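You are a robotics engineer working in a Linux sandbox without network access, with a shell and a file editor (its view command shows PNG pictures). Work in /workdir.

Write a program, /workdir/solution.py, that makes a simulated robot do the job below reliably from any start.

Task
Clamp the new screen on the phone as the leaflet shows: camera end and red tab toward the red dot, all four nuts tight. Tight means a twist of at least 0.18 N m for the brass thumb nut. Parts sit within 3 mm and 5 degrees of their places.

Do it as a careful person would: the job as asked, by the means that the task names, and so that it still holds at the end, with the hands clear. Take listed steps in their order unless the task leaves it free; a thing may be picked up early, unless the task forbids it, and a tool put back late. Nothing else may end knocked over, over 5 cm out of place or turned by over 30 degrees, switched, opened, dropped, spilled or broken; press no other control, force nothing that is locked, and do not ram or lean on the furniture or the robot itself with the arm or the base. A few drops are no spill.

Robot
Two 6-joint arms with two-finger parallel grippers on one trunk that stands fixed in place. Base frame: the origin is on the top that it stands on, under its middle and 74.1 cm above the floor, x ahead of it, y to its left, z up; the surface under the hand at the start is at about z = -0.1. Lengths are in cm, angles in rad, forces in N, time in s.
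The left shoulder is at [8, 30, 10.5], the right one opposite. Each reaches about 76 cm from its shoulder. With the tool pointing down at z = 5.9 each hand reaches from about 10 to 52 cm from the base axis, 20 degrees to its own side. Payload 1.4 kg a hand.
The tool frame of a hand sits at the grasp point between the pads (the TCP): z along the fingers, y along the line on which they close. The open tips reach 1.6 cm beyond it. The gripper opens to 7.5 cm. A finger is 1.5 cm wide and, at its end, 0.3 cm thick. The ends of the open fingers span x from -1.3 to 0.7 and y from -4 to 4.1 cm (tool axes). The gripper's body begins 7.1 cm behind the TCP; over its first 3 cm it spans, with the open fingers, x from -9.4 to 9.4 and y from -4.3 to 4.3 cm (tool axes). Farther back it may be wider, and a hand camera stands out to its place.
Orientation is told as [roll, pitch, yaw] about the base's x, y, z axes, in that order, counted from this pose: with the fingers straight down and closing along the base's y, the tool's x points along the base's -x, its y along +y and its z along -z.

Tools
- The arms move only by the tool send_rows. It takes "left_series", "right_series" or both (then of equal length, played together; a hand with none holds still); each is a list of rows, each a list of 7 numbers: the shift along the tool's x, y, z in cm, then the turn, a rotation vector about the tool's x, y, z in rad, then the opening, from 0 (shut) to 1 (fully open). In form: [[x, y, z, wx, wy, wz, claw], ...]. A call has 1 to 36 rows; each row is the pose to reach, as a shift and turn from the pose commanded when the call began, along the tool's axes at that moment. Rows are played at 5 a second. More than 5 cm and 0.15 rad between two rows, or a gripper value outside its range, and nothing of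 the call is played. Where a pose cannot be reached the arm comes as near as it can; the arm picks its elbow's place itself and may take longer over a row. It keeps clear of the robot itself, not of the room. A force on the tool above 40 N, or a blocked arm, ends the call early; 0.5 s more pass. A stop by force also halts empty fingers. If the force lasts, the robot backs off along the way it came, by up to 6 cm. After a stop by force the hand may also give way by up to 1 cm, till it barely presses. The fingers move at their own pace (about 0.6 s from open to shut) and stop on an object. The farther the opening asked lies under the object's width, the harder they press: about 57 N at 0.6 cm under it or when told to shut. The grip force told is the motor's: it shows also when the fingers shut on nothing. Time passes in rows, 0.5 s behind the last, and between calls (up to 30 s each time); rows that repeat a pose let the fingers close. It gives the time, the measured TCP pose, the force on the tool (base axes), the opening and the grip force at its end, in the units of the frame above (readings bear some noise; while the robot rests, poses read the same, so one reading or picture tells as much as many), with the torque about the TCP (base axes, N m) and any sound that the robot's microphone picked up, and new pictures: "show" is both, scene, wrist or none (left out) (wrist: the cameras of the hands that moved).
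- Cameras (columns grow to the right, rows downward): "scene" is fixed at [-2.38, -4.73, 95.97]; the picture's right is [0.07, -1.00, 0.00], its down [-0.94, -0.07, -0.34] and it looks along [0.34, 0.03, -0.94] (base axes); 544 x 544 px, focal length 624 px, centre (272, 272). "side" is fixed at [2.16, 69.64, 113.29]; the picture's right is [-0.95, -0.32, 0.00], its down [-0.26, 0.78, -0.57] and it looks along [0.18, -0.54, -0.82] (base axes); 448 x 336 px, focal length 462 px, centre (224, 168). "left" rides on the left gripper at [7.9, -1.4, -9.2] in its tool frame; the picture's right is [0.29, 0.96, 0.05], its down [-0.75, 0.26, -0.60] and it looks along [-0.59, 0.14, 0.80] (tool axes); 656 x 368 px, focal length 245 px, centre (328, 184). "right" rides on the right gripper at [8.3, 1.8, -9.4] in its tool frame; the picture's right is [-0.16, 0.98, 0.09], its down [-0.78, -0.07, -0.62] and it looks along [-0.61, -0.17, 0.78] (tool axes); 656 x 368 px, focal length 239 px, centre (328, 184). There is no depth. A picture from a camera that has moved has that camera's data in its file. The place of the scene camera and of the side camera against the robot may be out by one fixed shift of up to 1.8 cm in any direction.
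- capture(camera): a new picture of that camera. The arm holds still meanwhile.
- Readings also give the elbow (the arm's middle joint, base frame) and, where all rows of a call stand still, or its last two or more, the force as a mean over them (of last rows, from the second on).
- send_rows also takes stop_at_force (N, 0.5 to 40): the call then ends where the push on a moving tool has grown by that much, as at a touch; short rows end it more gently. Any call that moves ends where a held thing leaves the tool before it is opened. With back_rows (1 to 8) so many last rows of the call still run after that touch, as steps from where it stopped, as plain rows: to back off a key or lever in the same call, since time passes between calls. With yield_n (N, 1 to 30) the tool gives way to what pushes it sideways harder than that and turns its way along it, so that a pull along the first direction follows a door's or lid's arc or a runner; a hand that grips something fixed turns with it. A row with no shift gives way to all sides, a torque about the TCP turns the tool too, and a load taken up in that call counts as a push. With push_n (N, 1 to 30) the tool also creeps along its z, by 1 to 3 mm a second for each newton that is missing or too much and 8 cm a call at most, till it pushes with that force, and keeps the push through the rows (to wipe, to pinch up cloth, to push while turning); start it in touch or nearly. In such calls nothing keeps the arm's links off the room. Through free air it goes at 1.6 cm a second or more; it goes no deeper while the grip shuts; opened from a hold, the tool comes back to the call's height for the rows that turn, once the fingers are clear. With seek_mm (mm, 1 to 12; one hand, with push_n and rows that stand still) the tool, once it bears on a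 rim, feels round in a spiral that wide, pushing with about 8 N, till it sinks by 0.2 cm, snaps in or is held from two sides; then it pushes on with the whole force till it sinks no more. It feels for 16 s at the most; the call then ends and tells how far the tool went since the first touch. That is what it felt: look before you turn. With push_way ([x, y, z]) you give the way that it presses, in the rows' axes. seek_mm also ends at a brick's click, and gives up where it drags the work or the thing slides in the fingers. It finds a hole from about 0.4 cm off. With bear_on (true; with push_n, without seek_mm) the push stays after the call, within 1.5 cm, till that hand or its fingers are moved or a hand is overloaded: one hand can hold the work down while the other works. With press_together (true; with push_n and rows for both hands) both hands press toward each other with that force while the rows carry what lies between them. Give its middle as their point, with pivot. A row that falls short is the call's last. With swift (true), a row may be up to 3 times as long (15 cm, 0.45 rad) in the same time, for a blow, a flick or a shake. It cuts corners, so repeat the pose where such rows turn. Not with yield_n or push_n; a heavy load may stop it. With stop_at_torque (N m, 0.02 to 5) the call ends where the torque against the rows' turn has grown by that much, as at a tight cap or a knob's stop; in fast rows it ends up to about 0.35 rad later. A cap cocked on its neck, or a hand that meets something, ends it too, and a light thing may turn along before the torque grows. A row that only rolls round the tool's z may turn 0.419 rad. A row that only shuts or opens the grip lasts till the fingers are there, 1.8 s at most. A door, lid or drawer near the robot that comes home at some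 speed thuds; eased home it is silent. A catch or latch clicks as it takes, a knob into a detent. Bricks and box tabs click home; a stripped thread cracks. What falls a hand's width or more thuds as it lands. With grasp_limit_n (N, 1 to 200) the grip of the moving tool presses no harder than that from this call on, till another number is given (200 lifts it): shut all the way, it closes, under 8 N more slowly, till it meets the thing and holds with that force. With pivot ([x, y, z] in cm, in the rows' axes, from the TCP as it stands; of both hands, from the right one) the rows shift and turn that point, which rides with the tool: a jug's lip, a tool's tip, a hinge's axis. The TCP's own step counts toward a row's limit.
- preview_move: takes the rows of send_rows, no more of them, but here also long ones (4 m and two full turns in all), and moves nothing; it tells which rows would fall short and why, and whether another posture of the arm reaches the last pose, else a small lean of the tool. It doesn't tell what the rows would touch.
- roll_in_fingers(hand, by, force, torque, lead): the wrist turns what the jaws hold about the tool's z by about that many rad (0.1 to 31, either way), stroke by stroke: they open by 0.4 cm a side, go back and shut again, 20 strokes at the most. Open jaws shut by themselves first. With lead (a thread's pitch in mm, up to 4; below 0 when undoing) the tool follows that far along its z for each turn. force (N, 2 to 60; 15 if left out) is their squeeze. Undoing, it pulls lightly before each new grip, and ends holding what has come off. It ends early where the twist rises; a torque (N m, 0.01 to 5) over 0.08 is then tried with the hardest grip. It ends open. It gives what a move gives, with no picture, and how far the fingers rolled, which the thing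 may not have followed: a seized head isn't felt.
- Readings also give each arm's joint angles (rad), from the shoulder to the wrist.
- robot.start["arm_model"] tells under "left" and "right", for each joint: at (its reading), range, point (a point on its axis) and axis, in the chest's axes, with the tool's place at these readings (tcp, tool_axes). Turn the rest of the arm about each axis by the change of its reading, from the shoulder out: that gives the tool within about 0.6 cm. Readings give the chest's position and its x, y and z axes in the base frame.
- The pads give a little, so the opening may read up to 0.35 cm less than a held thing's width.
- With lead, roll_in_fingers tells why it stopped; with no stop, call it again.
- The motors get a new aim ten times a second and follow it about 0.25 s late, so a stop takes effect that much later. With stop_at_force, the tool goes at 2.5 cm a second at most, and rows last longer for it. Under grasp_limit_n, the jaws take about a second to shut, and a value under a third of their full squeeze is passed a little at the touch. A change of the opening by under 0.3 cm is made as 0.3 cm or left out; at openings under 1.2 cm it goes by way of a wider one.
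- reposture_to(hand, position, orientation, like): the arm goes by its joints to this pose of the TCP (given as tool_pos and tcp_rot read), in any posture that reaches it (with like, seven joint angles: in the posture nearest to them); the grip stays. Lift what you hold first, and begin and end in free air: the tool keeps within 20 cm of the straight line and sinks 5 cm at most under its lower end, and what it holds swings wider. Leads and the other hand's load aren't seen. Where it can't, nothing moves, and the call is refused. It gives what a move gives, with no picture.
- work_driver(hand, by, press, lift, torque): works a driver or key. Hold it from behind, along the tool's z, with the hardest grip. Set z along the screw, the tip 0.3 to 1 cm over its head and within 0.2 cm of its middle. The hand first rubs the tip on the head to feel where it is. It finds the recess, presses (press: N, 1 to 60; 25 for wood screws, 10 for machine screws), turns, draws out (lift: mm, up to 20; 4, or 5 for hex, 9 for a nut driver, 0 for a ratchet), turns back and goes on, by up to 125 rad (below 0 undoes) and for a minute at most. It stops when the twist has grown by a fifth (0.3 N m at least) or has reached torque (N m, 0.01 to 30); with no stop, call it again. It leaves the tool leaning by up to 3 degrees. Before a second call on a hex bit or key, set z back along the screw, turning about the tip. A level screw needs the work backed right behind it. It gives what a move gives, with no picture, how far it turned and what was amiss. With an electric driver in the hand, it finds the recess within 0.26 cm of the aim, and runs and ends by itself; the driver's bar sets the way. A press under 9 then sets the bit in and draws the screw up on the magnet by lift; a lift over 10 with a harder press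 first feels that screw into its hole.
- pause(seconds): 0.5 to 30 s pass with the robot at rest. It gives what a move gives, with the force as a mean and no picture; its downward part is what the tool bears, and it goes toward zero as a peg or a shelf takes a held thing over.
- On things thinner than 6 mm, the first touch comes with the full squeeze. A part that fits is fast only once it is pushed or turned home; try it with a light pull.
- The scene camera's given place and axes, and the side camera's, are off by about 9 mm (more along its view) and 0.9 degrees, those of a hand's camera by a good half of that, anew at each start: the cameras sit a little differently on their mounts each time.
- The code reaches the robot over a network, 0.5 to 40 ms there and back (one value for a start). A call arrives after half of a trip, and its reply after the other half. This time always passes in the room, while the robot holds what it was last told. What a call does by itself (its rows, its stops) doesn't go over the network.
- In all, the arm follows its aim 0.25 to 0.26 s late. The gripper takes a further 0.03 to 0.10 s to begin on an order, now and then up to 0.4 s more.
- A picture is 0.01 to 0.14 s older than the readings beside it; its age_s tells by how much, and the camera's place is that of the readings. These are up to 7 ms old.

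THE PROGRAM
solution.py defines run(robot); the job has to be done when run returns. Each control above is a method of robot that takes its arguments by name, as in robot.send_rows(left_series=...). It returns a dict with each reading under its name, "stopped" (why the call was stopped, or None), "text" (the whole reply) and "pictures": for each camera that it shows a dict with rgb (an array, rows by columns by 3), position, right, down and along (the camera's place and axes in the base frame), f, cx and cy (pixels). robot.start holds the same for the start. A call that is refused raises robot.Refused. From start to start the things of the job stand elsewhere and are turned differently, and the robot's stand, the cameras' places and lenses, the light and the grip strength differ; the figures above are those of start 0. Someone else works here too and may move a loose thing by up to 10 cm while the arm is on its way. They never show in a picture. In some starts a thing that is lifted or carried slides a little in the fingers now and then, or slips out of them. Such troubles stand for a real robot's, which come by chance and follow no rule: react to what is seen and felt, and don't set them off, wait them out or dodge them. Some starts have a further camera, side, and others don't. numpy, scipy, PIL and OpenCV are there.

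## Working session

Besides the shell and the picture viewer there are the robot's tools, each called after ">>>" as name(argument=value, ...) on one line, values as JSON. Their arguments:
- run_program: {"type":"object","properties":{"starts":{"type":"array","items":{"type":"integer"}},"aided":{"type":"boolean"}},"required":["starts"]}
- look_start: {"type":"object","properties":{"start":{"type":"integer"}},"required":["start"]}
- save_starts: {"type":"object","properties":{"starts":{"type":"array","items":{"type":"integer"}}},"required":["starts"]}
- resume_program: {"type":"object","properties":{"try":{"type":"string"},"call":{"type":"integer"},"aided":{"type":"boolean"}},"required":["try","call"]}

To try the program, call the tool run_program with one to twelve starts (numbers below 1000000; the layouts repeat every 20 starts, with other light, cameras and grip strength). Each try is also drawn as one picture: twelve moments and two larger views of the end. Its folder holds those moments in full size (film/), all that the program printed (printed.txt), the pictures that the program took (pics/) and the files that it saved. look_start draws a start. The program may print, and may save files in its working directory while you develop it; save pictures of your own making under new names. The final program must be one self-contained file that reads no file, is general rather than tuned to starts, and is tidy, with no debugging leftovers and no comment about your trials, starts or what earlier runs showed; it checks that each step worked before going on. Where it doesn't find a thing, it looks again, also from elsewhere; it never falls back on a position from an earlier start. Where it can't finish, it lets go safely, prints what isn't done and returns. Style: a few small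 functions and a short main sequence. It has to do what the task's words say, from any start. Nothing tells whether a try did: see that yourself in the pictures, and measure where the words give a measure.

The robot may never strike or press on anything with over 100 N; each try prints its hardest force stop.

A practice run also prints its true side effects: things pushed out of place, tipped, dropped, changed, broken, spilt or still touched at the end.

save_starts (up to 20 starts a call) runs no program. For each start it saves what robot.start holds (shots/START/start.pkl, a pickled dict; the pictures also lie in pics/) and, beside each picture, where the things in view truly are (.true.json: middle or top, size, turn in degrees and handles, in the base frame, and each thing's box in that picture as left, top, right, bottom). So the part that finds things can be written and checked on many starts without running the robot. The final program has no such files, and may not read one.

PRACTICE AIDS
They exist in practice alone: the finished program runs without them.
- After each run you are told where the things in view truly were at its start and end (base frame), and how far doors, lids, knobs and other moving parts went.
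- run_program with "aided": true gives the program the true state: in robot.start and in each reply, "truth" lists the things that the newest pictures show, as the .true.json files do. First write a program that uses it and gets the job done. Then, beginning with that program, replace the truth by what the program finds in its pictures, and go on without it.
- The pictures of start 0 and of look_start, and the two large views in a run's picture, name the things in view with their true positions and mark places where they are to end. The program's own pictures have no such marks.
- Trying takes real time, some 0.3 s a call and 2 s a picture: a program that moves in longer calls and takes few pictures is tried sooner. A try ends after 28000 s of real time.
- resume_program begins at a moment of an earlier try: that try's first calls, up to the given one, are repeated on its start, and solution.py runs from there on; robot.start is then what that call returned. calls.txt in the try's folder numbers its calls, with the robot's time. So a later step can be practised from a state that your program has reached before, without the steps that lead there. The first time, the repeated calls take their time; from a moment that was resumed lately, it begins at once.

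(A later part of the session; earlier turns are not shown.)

```bash
cd /workdir && cat src/70_handling.py src/80_nuts.py
```

```text
# ---------------------------------------------------------------- taking parts and putting them in

Load = namedtuple("Load", "kind pose origin")           # a held part, its pose in the tool's frame, and where it lay
SHIFTS = [np.array([x, y, 0]) for x, y in ((0, 0), (1, 0), (-1, 0), (0, 1), (0, -1), (1, 1), (-1, -1), (1, -1), (-1, 1))]


def fit_loose(photo, kind, guess, scale, span):
    doubt = [1, 1, 0.4, 0.02, 0.02, 0.35 if kind.ways else 0.001] if kind.small else [1, 1, 1, 0.02, 0.02, 0.1]
    fit = photo.search(kind.solids, guess, scale, doubt, span)
    if not kind.small and fit.share < 0.75:     # it may lean on something
        leaning = [photo.fit(kind.solids, pose, scale, [2, 2, 2, 0.3, 0.3, 0.2], reaches=(30, 20, 14, 10, 8, 5, 3, 2, 2))
                   for pose in (fit.pose, guess, raised(guess, 2))]
        fit = max(fit, *leaning, key=lambda fit: fit.share)
    return fit


def see_part(room, arm, kind, guess, span):
    """The pose of a loose part, up to span from the guess."""
    photo, scale, fits = arm.look(), room.survey.scale, {}
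    for state in states(kind):
        start = guess if state is kind or not state.ways else sweep(photo, state, guess[:3, 3], 3, scale)[0][1]
        fits[state] = fit_loose(photo, state, start, scale, span)
    state = max(fits, key=lambda state: fits[state].share * fits[state].count ** 2)
    fit = fits[state]
    room.sightings[kind].pop(0)
    trace("  see", kind.name, fit.share, fit.count, [round(float(f.share), 2) for f in fits.values()], difference(guess, fit.pose) * MM, near(kind, guess))  #DEV
    if fit.share < state.match:
        raise Trouble(f"the {kind.name} is not where it was")
    room.sightings[state].insert(0, (1, levelled(fit.pose) if kind.small else fit.pose))
    if state is not kind:
        raise Trouble(f"the {kind.name} lies on another face")
    return room.sightings[kind][0][1]


def see_load(room, arm, photo):
    """Measure how the part sits in the fingers, and mask it in the picture."""
    kind, scale = arm.load.kind, room.survey.scale
    doubt = [0.1, 0.1, 0.002, 0.005, 0.005, 0.001] if kind.small else [0.4, 0.3, 0.3, 0.04, 0.04, 0.1]
    fit = photo.fit(kind.solids, arm.pose() @ arm.load.pose, scale, doubt, reaches=(5, 3, 2, 2))
    if not kind.small and fit.share < 0.6:
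        fit = fit_loose(photo, kind, arm.pose() @ arm.load.pose, scale, 1.5)
    trace("  held", fit.share, fit.count, difference(arm.pose() @ arm.load.pose, fit.pose) * MM, arm.width / scale, near(kind, fit.pose))  #DEV
    if abs(arm.width - kind.width * scale) > 0.4 or not kind.small and fit.share < 0.4:
        raise Trouble(f"the {kind.name} is not held well")
    arm.load = arm.load._replace(pose=inv(arm.pose()) @ fit.pose)
    photo.cover(fit.pose, [solid.vertices() * scale for solid in kind.bulk])


def touch_bench(room, hold, kind, pose):
    """A small part's distance does not show well, so feel for the bench beside it. Tell the part's pose."""
    arm, scale = hold.arm, room.survey.scale
    ray = pose[:3, 3] + kind.height * scale * UP - (arm.pose() @ arm.mount)[:3, 3]
    arm.creep(raised(pose @ hold.grip, 1 - kind.tips * scale))
    arm.lower(raised(pose @ hold.grip, -1.2 - kind.tips * scale))
    trace("  bench", arm.tip_height() - pose[2, 3], arm.tip_height() - room.survey.bench)  #DEV
    if abs(arm.tip_height() - pose[2, 3]) < 0.9:      # or else a finger stands on something other than the part does
        pose = frame(ray * (arm.tip_height() - pose[2, 3]) / ray[2]) @ pose
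    doubt = [0.3, 0.3, 0.001] if hold.lean < 0.3 else [0.03, 0.3, 0.3]
    return levelled(arm.look().fit(kind.solids, pose, scale, doubt + [0.001] * 3, reaches=(5, 3, 2, 2)).pose)


def pick(room, kind, move):
    arm, lean, grip = move.hold
    scale, pose = room.survey.scale, move.start
    top, arm.claw = (kind.height - kind.tips) * scale, opening(room, kind) / 7.5
    travel(room, arm, raised(pose @ grip, top + 3))
    pose = see_part(room, arm, kind, pose, 2.5)
    arm.creep(raised(pose @ grip, top + 1 + max(lean, 0)))
    pose = see_part(room, arm, kind, pose, 0.6)
    if kind.small:
        pose = touch_bench(room, move.hold, kind, pose)
        arm.creep(raised(pose @ grip, 0.15))
    arm.settle(pose @ grip)
    trace("  down", difference(arm.pose(), pose @ grip) * MM)  #DEV
    arm.grip(0, kind.force, 6)
    held = inv(arm.pose()) @ pose
    held[1, 3] = 0
    arm.load = Load(kind, held, room.sightings[kind].pop(0)[1])
    arm.move(raised(arm.pose(), 3), pace=1)
    see_load(room, arm, arm.look())


def let_go(arm):
    """Open the fingers a little and draw them up. Tell where the part was."""
    tool, load, arm.load = arm.pose(), arm.load, None
    arm.grip(arm.width + (1.6 if load.kind is NUT else 1), rows=3)
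    arm.move(raised(arm.pose(), 4), pace=1)
    return tool @ load.pose


def lay_down(room, arm, pose):
    kind, tool = arm.load.kind, pose @ inv(arm.load.pose)
    travel(room, arm, raised(tool, 1.8))
    gap = arm.lower(raised(tool, -1))
    trace("  laid", gap - 1)  #DEV
    pose = let_go(arm)
    if kind.righted and tilt(pose) > 1:
        middle = apply(pose, kind.height / 2 * UP)
        kind, pose = kind.righted, frame([*middle[:2], room.survey.bench], heading(pose) * UP)
    room.sightings[kind].insert(0, (1, levelled(pose)))


def put_aside(room, arm):
    """Lay the load back where it lay, or on a bare spot if that was on top of another thing."""
    kind, held, spot = arm.load
    if room.gaps(np.array([[*spot[:2, 3], -9]]))[0] < 0:
        spots = sorted(bare_spots(room, kind, spot), key=lambda other: apart(other, spot)) + [spot]
        spot = cheapest((best_turn(room, kind, Hold(arm, 0, inv(held)), other) for other in spots), 2)[1]
    lay_down(room, arm, spot)


def aim_at_seat(room, arm, seat):
    """The pose of the tool that brings its load to the entry above a seat, which is a pose in the base's frame."""
    photo, kind = arm.look(), arm.load.kind
    see_load(room, arm, photo)
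    place = (room.survey.base if kind is PLATE else see_base(room, arm, photo)) @ seat      # the plate hides the base
    if not kind.ways:
        place = place @ frame(turn=heading(inv(place) @ arm.pose() @ arm.load.pose) * UP)
    trace("  off", difference(place, arm.pose() @ arm.load.pose) * MM)  #DEV
    return place @ frame(kind.entry * room.survey.scale * UP) @ inv(arm.load.pose)


def shake_down(arm):
    """Sway the open fingers against a sleeve that hangs where its stud's thread ends, until they close on nothing."""
    tool, width = arm.pose(), arm.width
    for turn in (0, 0.4, -0.4, 0.2, -0.2, 0):
        arm.grip(width + 0.8, rows=3)
        for aside in (0.85, -0.85, 0.85, -0.2):
            arm.creep(tool @ frame(turn=turn * UP) @ frame([0, aside, 0]))
        arm.grip(0.9, rows=4)
        trace("  SHAKE", arm.width)  #DEV
        if arm.width < 1.1:
            break


def sink(room, arm, entry):
    """Lower the load from the entry. Tell whether it went in."""
    depth = arm.load.kind.entry * room.survey.scale - arm.load.kind.release
    target = raised(entry, -depth)
    target[:2, 3] = arm.pose()[:2, 3]
    gap = arm.lower(target)
    trace("  sink", gap, depth)  #DEV
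    if arm.load.kind is SLEEVE and 0.25 < gap < depth - 0.8:
        shake_down(arm)
    return gap < max(0.6, depth - 0.8)


def put_in(room, arm, move):
    kind, seat = arm.load.kind, inv(room.survey.base) @ move.end
    seat[:3, 3] = np.multiply(move.seat, room.survey.scale)
    if kind.ways:
        seat = frame(seat[:3, 3], np.round(heading(seat) / np.pi) * np.pi * UP)
    hover = raised(room.survey.base @ seat, kind.entry * room.survey.scale + 1.6) @ inv(arm.load.pose)
    travel(room, arm, hover)
    for shift in SHIFTS[:{PLATE: 9, NUT: 1}.get(kind, 4)]:
        arm.poise(aim_at_seat(room, arm, seat), 0.7)
        entry = aim_at_seat(room, arm, seat) @ frame(0.17 * shift)
        arm.trim(entry, arm.load.pose[:3, 3], not kind.ways)
        arm.dip((arm.pose() - entry)[2, 3] + 0.35)
        trace("  DIP", difference(entry @ arm.load.pose, arm.pose() @ arm.load.pose) * MM)  #DEV
        if start_thread(room, arm, move.seat) if kind is NUT else sink(room, arm, entry):
            return let_go(arm)
        arm.move(raised(arm.pose(), 1), hover, pace=1)
    raise Trouble(f"the {kind.name} does not go in")


def check_seated(room, arm, kind, seat, released):
    """See that a part lies in its seat; if it still lies where it was released, it counts as loose again."""
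    photo, scale = arm.look(), room.survey.scale
    place = see_base(room, arm, photo) @ frame(np.multiply(seat, scale))
    doubt = [0.3, 0.3, 0.2, 0.05, 0.05, 0.05] if kind.ways else [0.05, 0.05, 0.3, 0.01, 0.01, 0.001]
    fit = max((photo.fit(kind.solids, guess, scale, doubt) for guess in (place, released)), key=lambda fit: fit.count)
    trace("SEATED", kind.name, fit.share, fit.count, difference(place, fit.pose)[:3] * 10, tilt(fit.pose), near(kind, place))  #DEV
    off = max((fit.pose - place)[2, 3] - 0.05, apart(place, fit.pose), 6 * tilt(fit.pose))
    if fit.share < 0.2 or off > (1.2 if kind.small else 0.3):
        room.placed.remove((kind, seat))
        room.sightings[kind].insert(0, (1, levelled(fit.pose)))
        raise Trouble(f"the {kind.name} does not lie in its seat")


def bring(room, kind):
    """Take a part one move toward its seat. Tell whether it has arrived."""
    kind, pose = find(room, kind)
    room.mistaken.append(pose)
    move = plan(room, kind, pose)
    arm = move.hold.arm
    if kind is PLATE and move.seat:     # it will go on unseen, so survey the base from that very pose first
        for height in (6, 3):
            travel(room, arm, raised(move.end @ move.hold.grip, height))
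            see_base(room, arm, arm.look())
    room.awkward.append(move.start @ move.hold.grip)
    pick(room, kind, move)
    room.awkward[-1], room.mistaken = move.end @ move.hold.grip, []
    if move.seat:
        released = put_in(room, arm, move)
        room.placed.append((kind, move.seat))
        check_seated(room, arm, kind, move.seat, released)
    else:
        lay_down(room, arm, move.end)
    room.awkward.pop()
    return bool(move.seat)


# ---------------------------------------------------------------- the nuts

LEAD = 0.1 / (2 * np.pi)        # cm that a nut sinks for each rad
THREAD = 37                     # rad through which it turns freely, at the least
TIGHT = 0.3                     # N m by which the twist has to rise above that of free turning


def start_thread(room, arm, seat):
    """Turn the nut while pressing it on its stud. Tell whether it then withstands a light pull."""
    yaws, nut = stroke(room, arm, seat)[2:], arm.pose() @ arm.load.pose
    middle = np.r_[nut[:2, 3], arm.pose()[2, 3] - 0.35]
    arm.move(*(tool_at(middle, yaw) for yaw in yaws))
    height, room.turned[seat] = arm.pose()[2, 3], np.ptp(yaws)
    for lift in (0.3, 0.6, 0.6):
        arm.creep(tool_at([*middle[:2], height + lift], yaws[-1]))
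    trace("  THREAD", (height - middle[2] - 0.35) * 10, (arm.pose()[2, 3] - height) * 10, arm.width)  #DEV
    return arm.pose()[2, 3] < height + 0.15


def turn_tight(arm, middle, yaws):
    """Turn in short steps, the first with open fingers to learn the friction. Tell whether the twist rose enough."""
    twists = []
    for yaw in yaws[1:]:
        arm.move(tool_at(middle, yaw))
        twists.append(arm.reply[arm.side + "_torque"][2])
        if twists[-1] > max(np.median(twists[:1] + twists[:-4]), 0.08) + TIGHT:
            trace("  TWISTS", len(twists), twists[-7:], arm.width)  #DEV
            return True
        if arm.claw:
            arm.grip(0, 45, 5)
    trace("  twists", min(twists), np.median(twists), max(twists), arm.width)  #DEV
    return False


def screw_down(room, seat):
    """Turn a nut down, stroke by stroke: briskly while it must be loose, and then by feel until it is tight."""
    if seat in room.open_seats(NUT):
        return bring(room, NUT) and False
    place, width = room.seat_pose(seat), opening(room, NUT)
    arm = max(room.arms, key=lambda arm: len(stroke(room, arm, seat)[:28]) - 0.1 * abs(arm.reach(place) - 28))
    yaws, arm.claw = stroke(room, arm, seat), width / 7.5
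    travel(room, arm, tool_at(place[:3, 3] + 5.5 * UP, yaws[0]))
    check_seated(room, arm, NUT, seat, raised(place, NUT.release))
    arm.settle(tool_at(room.seat_pose(seat)[:3, 3] + 4.2 * UP, yaws[0]))
    while room.turned[seat] < THREAD + 35:
        to_go = THREAD - room.turned[seat]
        place = see_base(room, arm, arm.look()) @ frame(np.multiply(seat, room.survey.scale))
        middle = place[:3, 3] + (1.6 + max(0.5, to_go * LEAD + 0.15)) * UP
        trace("  NUT", to_go, difference(arm.pose(), place)[:3] * 10, near(NUT, place))  #DEV
        arm.settle(tool_at(middle, yaws[0]))
        trace("  centred", difference(arm.pose(), place)[:3] * 10)  #DEV
        room.turned[seat] += np.ptp(yaws)
        if to_go > np.ptp(yaws) + 3:
            arm.grip(0, 18, 5)
            arm.move(*(tool_at(middle, yaw) for yaw in yaws[1:]))
        elif turn_tight(arm, middle, yaws):
            arm.grip(width, rows=3)
            arm.move(raised(arm.pose(), 4), pace=1)
            return True
        trace("  turned", difference(arm.pose(), place)[:3] * 10, arm.width, arm.reply[arm.side + "_torque"][2])  #DEV
        arm.grip(width, rows=3)
        arm.move(*(tool_at(middle + 0.3 * UP, yaw) for yaw in yaws[::-1]))
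    raise Trouble("a nut does not get tight")
```

```bash
cd /workdir && cat src/10_geometry.py src/20_shapes.py src/25_parts.py src/30_vision.py src/35_finder.py
```

```text
"""Clamp the new screen on the phone: phone, screen, pad, sleeves, plate, nuts.

Lengths are in cm and angles in rad; a pose is a 4 x 4 matrix.
"""
from collections import defaultdict, namedtuple
from contextlib import suppress
from functools import cache
from itertools import groupby, product

import cv2
import numpy as np
from numpy.linalg import inv, norm
from scipy.spatial.distance import cdist
from scipy.spatial.transform import Rotation

UP = np.array([0.0, 0.0, 1.0])
FINGERS_DOWN = np.diag([-1.0, 1.0, -1.0, 1.0])
CORNERS = ((1, 1), (-1, 1), (-1, -1), (1, -1))


class Trouble(Exception):
    """A step did not work."""


# ---------------------------------------------------------------- poses

def frame(shift=(0, 0, 0), turn=(0, 0, 0)):
    pose = np.eye(4)
    pose[:3, :3] = cv2.Rodrigues(np.array(turn, float))[0]
    pose[:3, 3] = shift
    return pose


def difference(a, b):
    """Shift and turn that lead from pose a to pose b, in the axes of a."""
    step = inv(a) @ b
    return np.r_[step[:3, 3], Rotation.from_matrix(step[:3, :3]).as_rotvec()]


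def apply(pose, points):
    return np.asarray(points) @ pose[:3, :3].T + pose[:3, 3]


def raised(pose, height):
    return frame(height * UP) @ pose


def scaled(pose, factor):
    return frame(pose[:3, 3] * (factor - 1)) @ pose


def heading(pose):
    return np.arctan2(pose[1, 0], pose[0, 0])


def wrapped(angle):
    return (angle + np.pi) % (2 * np.pi) - np.pi


def levelled(pose):
    return frame(pose[:3, 3], heading(pose) * UP)


def tilt(pose):
    return np.arccos(np.clip(abs(pose[2, 2]), 0, 1))


def apart(a, b):
    """Level distance between two poses."""
    return norm(a[:2, 3] - b[:2, 3])


def tool_at(point, yaw=0.0, lean=0.0):
    """Fingers down at a point; a lean tips them away from the hand's camera."""
    return frame(point, yaw * UP) @ frame(turn=(0, -lean, 0)) @ FINGERS_DOWN


def turns(pose, count):
    return [pose @ frame(turn=2 * np.pi * k / count * UP) for k in range(count)]


def cheapest(offers, enough=-np.inf):
    """Of tuples that begin with a cost: the first that is cheap enough, or else the cheapest."""
    best = (np.inf, None)
    for offer in offers:
        best = offer if offer[0] < best[0] else best
        if best[0] <= enough:
            break
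    return best


# ---------------------------------------------------------------- shapes

GREEN, RED, WARM, PALE, SHADED, DARK, GLOSSY, ANY = range(8)    # how a face differs from its surroundings
LENIENCE = np.array([0, 0, 0, 0, 0.7, 0.7, 0.7, 1])             # what an edge counts for without that difference
GLARE = np.array([0, 0, 0, 0, 0.6, 0, 0.6, 1])                  # and with the opposite one


class Solid:
    """An upright convex prism. Its outline shows as `tone`, the rim of its top as `rim`."""

    def __init__(self, ring, low, high, tone=None, rim=None):
        self.ring, self.low, self.high, self.tone, self.rim = np.array(ring, float), low, high, tone, rim
        sides = np.roll(self.ring, -1, 0) - self.ring
        lengths = norm(sides, axis=1)
        self.along = np.c_[sides / lengths[:, None], 0 * lengths]
        self.out = np.cross(self.along, UP)
        self.planes = np.vstack([self.out, UP, -UP])
        self.offsets = np.r_[(self.out[:, :2] * self.ring).sum(1), high, -low]
        counts = (lengths / 0.3).astype(int) + 1
        self.side = np.repeat(np.arange(len(counts)), counts)
        share = np.concatenate([(np.arange(n) + 0.5) / n for n in counts])
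        self.marks = np.c_[self.ring[self.side] + share[:, None] * sides[self.side], 0 * share]

    def shifted(self, by):
        return Solid(self.ring + by[:2], self.low + by[2], self.high + by[2], self.tone, self.rim)

    def vertices(self):
        return np.array([[x, y, z] for x, y in self.ring for z in (self.low, self.high)])

    def edges(self, eye):
        """Rows of point, direction, inward direction and tone for the edges that face the eye."""
        if self.tone is None:
            return np.zeros((0, 10))
        facing = (((eye[:2] - self.ring) * self.out[:, :2]).sum(1) > 0) & (self.high > self.low)
        near, along, out = facing[self.side], self.along[self.side], self.out[self.side]
        one = np.ones(len(near))
        rows = [np.c_[self.marks + self.high * UP, along, -out, self.tone * one][~near],
                np.c_[self.marks + self.low * UP, along, np.outer(one, UP), self.tone * one][near]]
        if self.rim is not None:
            rows.append(np.c_[self.marks + self.high * UP, along, -out, self.rim * one][near])
        for corner in self.ring[facing != np.roll(facing, 1)]:
            rows += [[[*corner, z, *UP, *(self.ring.mean(0) - corner), 0, self.tone]]
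                     for z in np.arange(self.low + 0.15, self.high - 0.1, 0.2)]
        return np.vstack(rows)

    def probes(self):
        """Rows of point, outward step and tone round the top."""
        girth = np.ptp(self.ring, axis=0).min()
        some = np.linspace(0, len(self.marks), 4 + int(min(20, 6 * girth)), endpoint=False).astype(int)
        return np.c_[self.marks[some] + self.high * UP, self.out[self.side[some]] * (0.18 + 0.04 * girth), 0 * some + self.tone]

    def distance(self, points):
        return (points @ self.planes.T - self.offsets)[:, :-1].max(1)

    def hides(self, eye, points):
        gap = self.offsets + np.r_[[0.12] * len(self.out), -0.02, 0] - points @ self.planes.T
        rate = (eye - points) @ self.planes.T + 1e-9
        return np.where(rate < 0, gap / rate, 0).max(1) < np.where(rate > 0, gap / rate, 1).min(1)


def box(x, y, half_x, half_y, *rest, radius=0.0):
    arc = np.linspace(0, np.pi / 2, 5 if radius else 1)
    return Solid([[x + a * (half_x - radius) + radius * np.cos(t + k * np.pi / 2),
                   y + b * (half_y - radius) + radius * np.sin(t + k * np.pi / 2)]
                  for k, (a, b) in enumerate(CORNERS) for t in arc], *rest)


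def disc(x, y, radius, *rest):
    count = 16 if radius < 0.5 else 32
    arc = np.arange(count) * 2 * np.pi / count
    return Solid(np.c_[np.cos(arc), np.sin(arc)] * radius / np.cos(np.pi / count) + [x, y], *rest)


class Roller:
    """A disc that lies on its side, with its axis along x."""

    def __init__(self, x, height, radius, half, *tones):
        self.disc, self.low, self.high = disc(0, 0, radius, -half, half, *tones), height - radius, height + radius
        self.poses = [frame([x, 0, height], [0, way * np.pi / 2, 0]) for way in (1, -1)]
        self.tone, self.probes = tones[0], box(x, 0, half, radius, 0, height, *tones).probes

    def facing(self, eye):
        return max(self.poses, key=lambda pose: apply(inv(pose), eye)[2])

    def edges(self, eye):
        pose = self.facing(eye)
        point, along, inward, tone = np.split(self.disc.edges(apply(inv(pose), eye)), [3, 6, 9], axis=1)
        return np.c_[apply(pose, point), along @ pose[:3, :3].T, inward @ pose[:3, :3].T, tone]

    def hides(self, eye, points):
        back = inv(self.facing(eye))
        return self.disc.hides(apply(back, eye), apply(back, points))


def visible_edges(solids, eye):
    rows = [solid.edges(eye) for solid in solids]
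    owner = np.repeat(np.arange(len(rows)), [len(r) for r in rows])
    rows = np.vstack(rows)
    seen = np.ones(len(rows), bool)
    for k, solid in enumerate(solids):
        if solid.high > solid.low:
            seen &= (owner == k) | ~solid.hides(eye, rows[:, :3])
    return rows[seen]


class Fingers:
    """The outline of the open fingers as the hand's camera sees it, in the tool's frame."""
    low = high = 0
    LINE = np.array([[-5.439, 0.219, -3.903], [-0.657, -0.032, 1.401], [0.673, 0.04, 1.61],
                     [0.548, 0.326, 1.262], [0.561, 0.76, -1.21], [0.557, 2.476, -5.317]])
    STRETCHES = ((0.35, 0.93, 12, (0, 1, 0)), (0.25, 0.75, 4, (0, 1, 0)), (0.45, 0.55, 3, (0, 0, -1)),
                 (0.1, 0.85, 10, (0, -1, 0)), (0.08, 0.85, 14, (0, -1, 0)))

    def __init__(self, width):
        self.half = np.array([0, width / 2, 0])

    def edges(self, eye):
        rows = np.array([[*(a + t * (b - a) + self.half), *(b - a), *inward, DARK]
                         for a, b, (*span, inward) in zip(self.LINE, self.LINE[1:], self.STRETCHES)
                         for t in np.linspace(*span)])
        return np.vstack([rows, rows * ([1, -1, 1] * 3 + [1])])

    def hulls(self):
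        knee = [[-2.9, 0.1, -1.3], [0.7, 0.1, -1.3]]
        root = [[0.7, 0.3, -7], [0.7, 2.9, -6], [-7, 0.3, -7]]
        pieces = np.vstack([self.LINE[1:5], knee]), np.vstack([self.LINE[[0, 4, 5]], knee, root])
        body = np.array([[x, y, z] for x, z in ((1.2, -6.4), (-9, -6.4), (1.2, -10)) for y in (-6.5, 6.5)])
        return [(piece + self.half) * [1, side, 1] for piece in pieces for side in (-1, 1)] + [body]

    def balls(self):
        """Rows of centre and radius for balls that fill the fingers and the gripper's body."""
        knots = [[-0.7, 1.5, -8, 1.4], [0.2, 0.4, -1.2, 0.4], [0.5, 0.15, 1.45, 0.15], [-0.5, 0.15, 1.3, 0.15], [-8, 1.5, -8, 1.4]]
        finger = np.vstack(np.linspace(knots[:-1], knots[1:], 7)) + [*self.half, 0]
        body = [[x, y, -8.5, 1.4] for x in (-8, -4.4, -0.7) for y in (-2.9, 0, 2.9)]
        return np.vstack([finger, finger * [1, -1, 1, 1], body])


# ---------------------------------------------------------------- the things, at scale 1
# A thing's origin is the middle of its underside; that of the base lies on top of its slab.
# The red dot, the phone's camera and the red tab all lie toward -x.

class Kind:
    """What a thing looks like and how it is handled.

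    bulk, solids: the room that it takes, and the shapes whose edges show.
    ways: in how many turns it fits its seat, or 0 if it is round.
    marks, sure, level: how many solids a sighting goes by, the score that it needs, and its height above the bench.
    match: the share of its edges that a close view has to show.
    grip: the width that the fingers close on, the height of their tips, and their force.
    entry, release: how high above its seat it meets the guides or studs, and where it is let go.
    righted: for a part that has fallen over, what it becomes when it is tipped toward its -x.
    """

    def __init__(self, name, bulk, solids, ways, sure, level=0, seats=((0, 0, 0),), grip=(0, 0, 0),
                 entry=0, release=0, righted=None, marks=3, match=0.42):
        self.name, self.bulk, self.solids, self.ways, self.sure, self.level = name, bulk, solids, ways, sure, level
        self.seats, (self.width, self.tips, self.force), self.entry, self.release = seats, grip, entry, release
        self.height, self.small = max(solid.high for solid in bulk), bulk[0].ring.max() < 2
        self.righted, self.match = righted, match
        self.signs = [solid.probes() for solid in solids[:marks] if solid.tone is not None]
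        self.yaws = np.arange(0, 2 * np.pi / ways, np.pi / 36) if ways else [0]


SLAB = 1.45
STUDS = [(a * 5.029, b * 4.623) for a, b in ((1, 1), (-1, -1), (-1, 1), (1, -1))]

BASE = Kind("base", [box(0, 0, 9.5, 6, -SLAB, 0), box(0, 0, 6.9, 5, 0, 4.3)],
            [box(0, 0, 9.5, 5.983, 0, 0, PALE), box(0, 0, 5.822, 2.2, 0, 0.6, GREEN), disc(-8.345, 0, 0.678, 0.04, 0.04, RED)]
            + [box(a * 6.591, b * 2.616, 0.293, 0.994, 0, 2.116, GREEN) for a, b in CORNERS]
            + [box(a * 6.146, b * 3.317, 0.152, 0.293, 0, 2.116, GREEN) for a, b in CORNERS]
            + [disc(x, y, 0.288, 0, 4.29, ANY) for x, y in STUDS],
            ways=1, sure=0.6, level=SLAB)
PHONE = Kind("phone", [box(0, 0, 6.2, 2.95, 0, 0.7, radius=0.8)],
             [box(0.803, 0.824, 3.645, 1.525, 0.7, 0.7, DARK), box(-4.442, 1.232, 1, 1, 0.7, 0.7, DARK, radius=0.3),
              box(-4.442, -1.236, 1, 1, 0.7, 0.7, WARM), box(0, 0, 6.03, 2.786, 0.7, 0.7, DARK, radius=0.58),
              box(0, 0, 5.745, 2.54, 0.7, 0.7, PALE, radius=0.41)],
             ways=1, sure=0.66, level=0.75, seats=[(0, 0, 0.6)], grip=(5.9, 0.1, 20), entry=1.52, release=-0.1)
SCREEN = Kind("screen", [box(0, 0, 6.2, 2.94, 0, 0.25, radius=0.76)],
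              [box(0, 0, 6.2, 2.94, 0, 0.25, GLOSSY, radius=0.76),
               Solid([[-5.987, -2.751], [-4.165, -2.751], [-5.987, -1.285]], 0.25, 0.25, RED)],
              ways=1, sure=0.66, level=0.75, seats=[(0, 0, 1.3)], grip=(5.9, -0.15, 10), entry=0.82, release=-0.1)
PAD = Kind("pad", [box(0, 0, 6.15, 2.89, 0, 1.1, radius=0.6)], [box(0, 0, 6.15, 2.89, 0.12, 0.98, WARM, PALE, radius=0.6)],
           ways=2, sure=0.72, level=0.5, seats=[(0, 0, 1.55)], grip=(5.7, 0.25, 5), entry=0.57, release=0.25)
SLEEVE = Kind("sleeve", [disc(0, 0, 0.75, 0, 2.6)], [disc(0, 0, 0.75, 0.14, 2.6, PALE, PALE), disc(0, 0, 0.33, 2.6, 2.6, DARK)],
              ways=0, sure=0.82, match=0.62, seats=[(x, y, 0) for x, y in STUDS], grip=(1.4, 1.2, 25), entry=4.29, release=1.7)
PLATE = Kind("plate", [box(0, 0, 7.5, 5.8, 0, 0.96), box(0, 0, 2.58, 0.69, 0.96, 3.1)],
             [box(0, 0, 7.5, 5.8, 0, 0.96, ANY, ANY), box(0, 0, 2.58, 0.69, 0.96, 3.1), box(0, 0, 2.58, 0.69, 3.1, 3.1, PALE)]
             + [disc(x, y, 0.38, 0.96, 0.96, ANY) for x, y in STUDS],
             ways=2, sure=0.8, seats=[(0, 0, 2.6)], grip=(1.4, 1.3, 50), entry=1.69)
NUT = Kind("nut", [disc(0, 0, 1.2, 0, 1.3)], [disc(0, 0, 1.18, 0.53, 1.3, WARM, ANY), disc(0, 0, 0.295, 1.3, 1.3, DARK)],
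           ways=0, sure=0.78, match=0.55, seats=[(x, y, 3.56) for x, y in STUDS], grip=(2.35, 0.1, 25), entry=0.73, release=0.5)
PARTS = (PHONE, SCREEN, PAD, SLEEVE, PLATE, NUT)

SLEEVE_ON_SIDE = Kind("lying sleeve", [box(0, 0, 1.3, 0.75, 0, 1.5)],
                      [Roller(0, 0.75, 0.75, 1.3, SHADED, ANY)] + [Roller(x, 0.75, 0.33, 0.001, DARK) for x in (-1.3, 1.3)],
                      ways=2, sure=0.88, marks=1, match=0.48, grip=(1.4, 0.1, 25), righted=SLEEVE)
NUT_ON_RIM = Kind("nut on its rim", [box(0, 0, 0.65, 1.2, 0, 2.36)],
                  [Roller(0.265, 1.18, 1.18, 0.385, WARM, ANY), Roller(-0.385, 1.18, 0.62, 0.265, WARM)],
                  ways=1, sure=0.7, match=0.48, grip=(2.35, 0.4, 25), righted=NUT)
NUT_ON_HEAD = Kind("upturned nut", NUT.bulk, [disc(0, 0, 1.18, 0, 0.77, WARM, ANY), disc(0, 0, 0.295, 1.3, 1.3, DARK),
                                              disc(0, 0, 0.62, 0.77, 1.3, ANY)],
                   ways=0, sure=0.78, marks=2, match=0.48, grip=(2.35, 0.05, 25), righted=NUT_ON_RIM)
FALLEN = {SLEEVE: [SLEEVE_ON_SIDE], NUT: [NUT_ON_RIM, NUT_ON_HEAD]}


def states(kind):
    """All the ways in which such a part may lie, the upright one first."""
    return states(kind.righted) if kind.righted else [kind, *FALLEN.get(kind, [])]


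# The leaflet is a card that leans back, away from the robot; it shows by its foot and its sides.
LEAFLET = Kind("leaflet", [box(0, 7.5 * t, 22, 9.7 - 7.5 * t, 26 * t, 26 * t + 5.2) for t in np.arange(0, 1, 0.2)], [], ways=1, sure=0.6)
LEAFLET.signs = [np.array([[x, -9.3, 0, 0, -0.5, 0, PALE] for x in range(-18, 19, 2)]
                          + [[a * 20.2, 15 * t - 9.3, 26 * t, a * 1.2, 0, 0, PALE] for a in (-1, 1) for t in np.arange(0.05, 0.5, 0.08)])]
LEAFLET.yaws = np.arange(-2.6, -0.5, 0.03)


# ---------------------------------------------------------------- fitting shapes to pictures

Fit = namedtuple("Fit", "pose share count")     # edge points that were met: their share in the worst direction, their count


def tones(colour):
    red, green, blue = np.moveaxis(np.maximum(colour, 0), -1, 0)
    total = red + green + blue + 30
    return np.stack([(green - np.maximum(red, blue)) / total / 0.06, (red - np.maximum(green, blue)) / total / 0.1,
                     (red - blue) / total / 0.15] + 2 * [np.log(red + 20) / 0.15] + 3 * [-np.log(total) / 0.25])


class Photo:
    """A picture, the pose of its camera, and a mask of what is covered by the hand."""

    def __init__(self, picture):
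        self.rgb = cv2.GaussianBlur(np.asarray(picture["rgb"], np.float32), (0, 0), 0.7)
        self.focal, self.centre = picture["f"], np.array([picture["cx"], picture["cy"]]) - 0.5
        axes = np.transpose([picture["right"], picture["down"], picture["along"]])
        self.pose = frame(picture["position"], Rotation.from_matrix(axes).as_rotvec())
        self.covered = np.ones(self.rgb.shape[:2], np.uint8)
        self.covered[4:-4, 4:-4] = 0
        self.tones = tones(self.rgb)

    def pixels(self, points):
        return points[..., :2] / np.maximum(points[..., 2:], 0.5) * self.focal + self.centre

    def index(self, pixels):
        height, width = self.covered.shape
        return (np.clip(pixels[..., 1] + 0.5, 0, height - 1).astype(int),
                np.clip(pixels[..., 0] + 0.5, 0, width - 1).astype(int))

    def cover(self, pose, hulls):
        for points in hulls:
            hull = cv2.convexHull(self.pixels(apply(inv(self.pose) @ pose, points)).round().astype(np.int32))
            cv2.fillConvexPoly(self.covered, hull, 1)
            cv2.polylines(self.covered, [hull], True, 1, 6)

    def cover_balls(self, balls):
        centres = apply(inv(self.pose), balls[:, :3])
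        for (x, y), radius in zip(self.pixels(centres), balls[:, 3] * self.focal / centres[:, 2]):
            cv2.circle(self.covered, (int(x), int(y)), int(abs(radius)), 1, -1)

    def outline(self, solids, view):
        """Points, pixels, outward normals and tones of the solids' edges; view is their pose in the camera."""
        rows = visible_edges(solids, inv(view)[:3, 3])
        at, ahead, inside = (self.pixels(apply(view, rows[:, :3] + 0.01 * step))
                             for step in (0, rows[:, 3:6], rows[:, 6:9]))
        normal = (ahead - at)[:, ::-1] * [1, -1]
        normal *= (-np.sign(((inside - at) * normal).sum(1)) / (norm(normal, axis=1) + 1e-12))[:, None]
        return rows[:, :3], at, normal, rows[:, 9].astype(int)

    def nearest_edges(self, at, normal, tone, reach):
        """How far along each normal the picture has an edge of the right tone, and how clear it is."""
        steps = np.arange(-reach - 2.5, reach + 2.6, 0.5)
        lines, aside = at[:, None] + steps[:, None] * normal[:, None], (normal[:, ::-1] * [0.7, -0.7])[:, None]
        colour = sum(cv2.remap(self.rgb, (lines + k * aside).astype(np.float32), None, cv2.INTER_CUBIC,
                               borderMode=cv2.BORDER_REPLICATE) for k in (-1, 1)) / 2
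        each = np.arange(len(at))
        level = tones(colour)[tone, each]
        right_way = np.clip(level[:, 2:-8] - level[:, 8:-2] + LENIENCE[tone, None], GLARE[tone, None], 1)
        slope, steps = norm(colour[:, 6:-4] - colour[:, 4:-6], axis=2), steps[6:-6]
        before, here, after = slope[:, :-2], slope[:, 1:-1], slope[:, 2:]
        clear = (here >= before) * (here > after) * (here > 4) * right_way[:, 1:-1] * here / (here + 15)
        best = each, (clear * np.exp(-0.8 * (steps / reach) ** 2)).argmax(1)
        between = np.clip((after - before) / np.maximum(2 * here - before - after, 1e-3), -1, 1) / 4
        return (steps + between)[best], clear[best] * (clear[best] > 0.15)

    def slide(self, solids, view, span):
        """The view, shifted by up to span to where the tones suit the outline best."""
        points, _, normal, tone = self.outline(solids, view)
        some = np.flatnonzero(tone != ANY)
        some = some[::len(some) // 150 + 1]
        points, normal, tone = apply(view, points[some]), normal[some], tone[some]
        across = np.linspace(-span, span, 21)
        ray = points.mean(0) / norm(points.mean(0))
        shifts = np.array([[x, y, 0] + d * ray for x, y, d in product(across, across, (-1, -0.5, 0, 0.5, 1))])
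        at = self.pixels(points + shifts[:, None])
        gap = 1.5 + 0.05 * span * self.focal / points[:, 2].mean()
        inner, outer = (self.tones[(tone, *self.index(at + way * gap * normal))] for way in (-1, 1))
        score = (np.clip(inner - outer, -1, 1) * (self.covered[self.index(at)] == 0)).mean(1)
        return frame(shifts[np.argmax(score - 0.03 * norm(shifts, axis=1) / span)]) @ view

    def search(self, solids, guess, scale, doubt, span):
        """The best of several fits that begin up to span from the guess."""
        best, view = Fit(guess, 0.0, 0), scaled(inv(self.pose) @ guess, 1 / scale)
        for turn in (0, 1, -1):
            start = self.slide(solids, self.slide(solids, view @ frame(turn=turn * doubt[5] * UP), span), 0.6)
            best = max(best, self.fit(solids, guess, scale, doubt, start), key=lambda fit: fit.share)
            if best.share > 0.8:
                break
        return best

    def fit(self, solids, guess, scale, doubt, view=None, reaches=(8, 5, 3, 2, 2)):
        """The pose of the solids, near a guess that has these six standard deviations."""
        start = scaled(inv(self.pose) @ guess, 1 / scale)
        view = start if view is None else view
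        firmness = 1 / np.square(doubt)
        for reach in reaches:
            outline = self.outline(solids, view)
            seen = (self.covered[self.index(outline[1])] == 0) & (apply(view, outline[0])[:, 2] > 2)
            if seen.sum() < 10:
                return Fit(guess, 0.0, 0)
            points, at, normal, tone = (values[seen] for values in outline)
            off, clear = self.nearest_edges(at, normal, tone, reach)
            rays = apply(view, points)
            pull = (np.c_[normal, -(normal * rays[:, :2]).sum(1) / rays[:, 2]] * self.focal / rays[:, 2:]) @ view[:3, :3]
            rates, step, moved = np.c_[pull, np.cross(points, pull)], np.zeros(6), difference(start, view)
            for width in (1, 0.6, 0.35, 0.25, 0.25):
                weighted = rates.T * clear / (1 + ((off - rates @ step) / (width * reach)) ** 2) ** 2 / (0.4 * reach) ** 2
                step = np.linalg.solve(weighted @ rates + np.diag(firmness), weighted @ off - firmness * moved)
            view = view @ frame(step[:3], step[3:])
        met = (clear > 0) & (abs(off - rates @ step) < 1)
        trace_fit(self, at + (rates @ step)[:, None] * normal, met)  #DEV
        shares = np.linalg.eigvals(np.linalg.solve(normal.T @ normal + np.eye(2), normal[met].T @ normal[met]))
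        return Fit(self.pose @ scaled(view, scale), shares.real.min(), met.sum())


# ---------------------------------------------------------------- looking for things

def sweep(photo, kind, middle, span, scale):
    """Level poses round a middle where the picture shows every group of probes, with their scores, the best first."""
    signs, yaws, step = kind.signs, kind.yaws, 0.25 if kind.ways else 0.12
    size, rim = int(2 * span / step / scale), int((norm(np.vstack(signs)[:, :2], axis=1).max() + 2) / step)
    grid = np.dstack([*np.mgrid[-rim:size + rim, -rim:size + rim] - size / 2, np.zeros((size + 2 * rim,) * 2)]) * step

    @cache
    def layer(height, tone):
        at = photo.pixels(apply(inv(photo.pose), middle + (grid + height * UP) * scale)).astype(np.float32)
        shown = np.where(photo.covered, np.nan, photo.tones[int(tone)])
        return cv2.remap(shown, at, None, cv2.INTER_LINEAR, borderValue=np.nan)

    def contrast(row, turn):
        ends = (apply(turn, [row[:3] - row[3:6], row[:3] + row[3:6]]) / step + rim + 0.5).astype(int)
        inner, outer = (layer(row[2], row[6])[i:i + size, j:j + size] for i, j, _ in ends)
        return cv2.patchNaNs(np.clip(abs(inner - outer) if row[6] == ANY else inner - outer, -1, 1), 0.1)

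    scores = np.ones((len(yaws), size, size), np.float32)
    for (score, yaw), rows in product(zip(scores, yaws), signs):
        score *= np.maximum(sum(contrast(row, frame(turn=yaw * UP)) for row in rows) / len(rows), 0)
    best, found = scores.max(0) ** (1 / len(signs)), []
    for _ in range(16):
        i, j = np.unravel_index(cv2.blur(best, (3, 3)).argmax(), best.shape)
        yaw = yaws[sum(np.roll(scores[:, i, j], k) / (1 + 3 * abs(k)) for k in range(-5, 6)).argmax()]
        found.append((best[i, j], frame(middle + grid[i + rim, j + rim] * scale, yaw * UP)))
        cv2.circle(best, (int(j), int(i)), int(2 / step), 0, -1)
    return found
```

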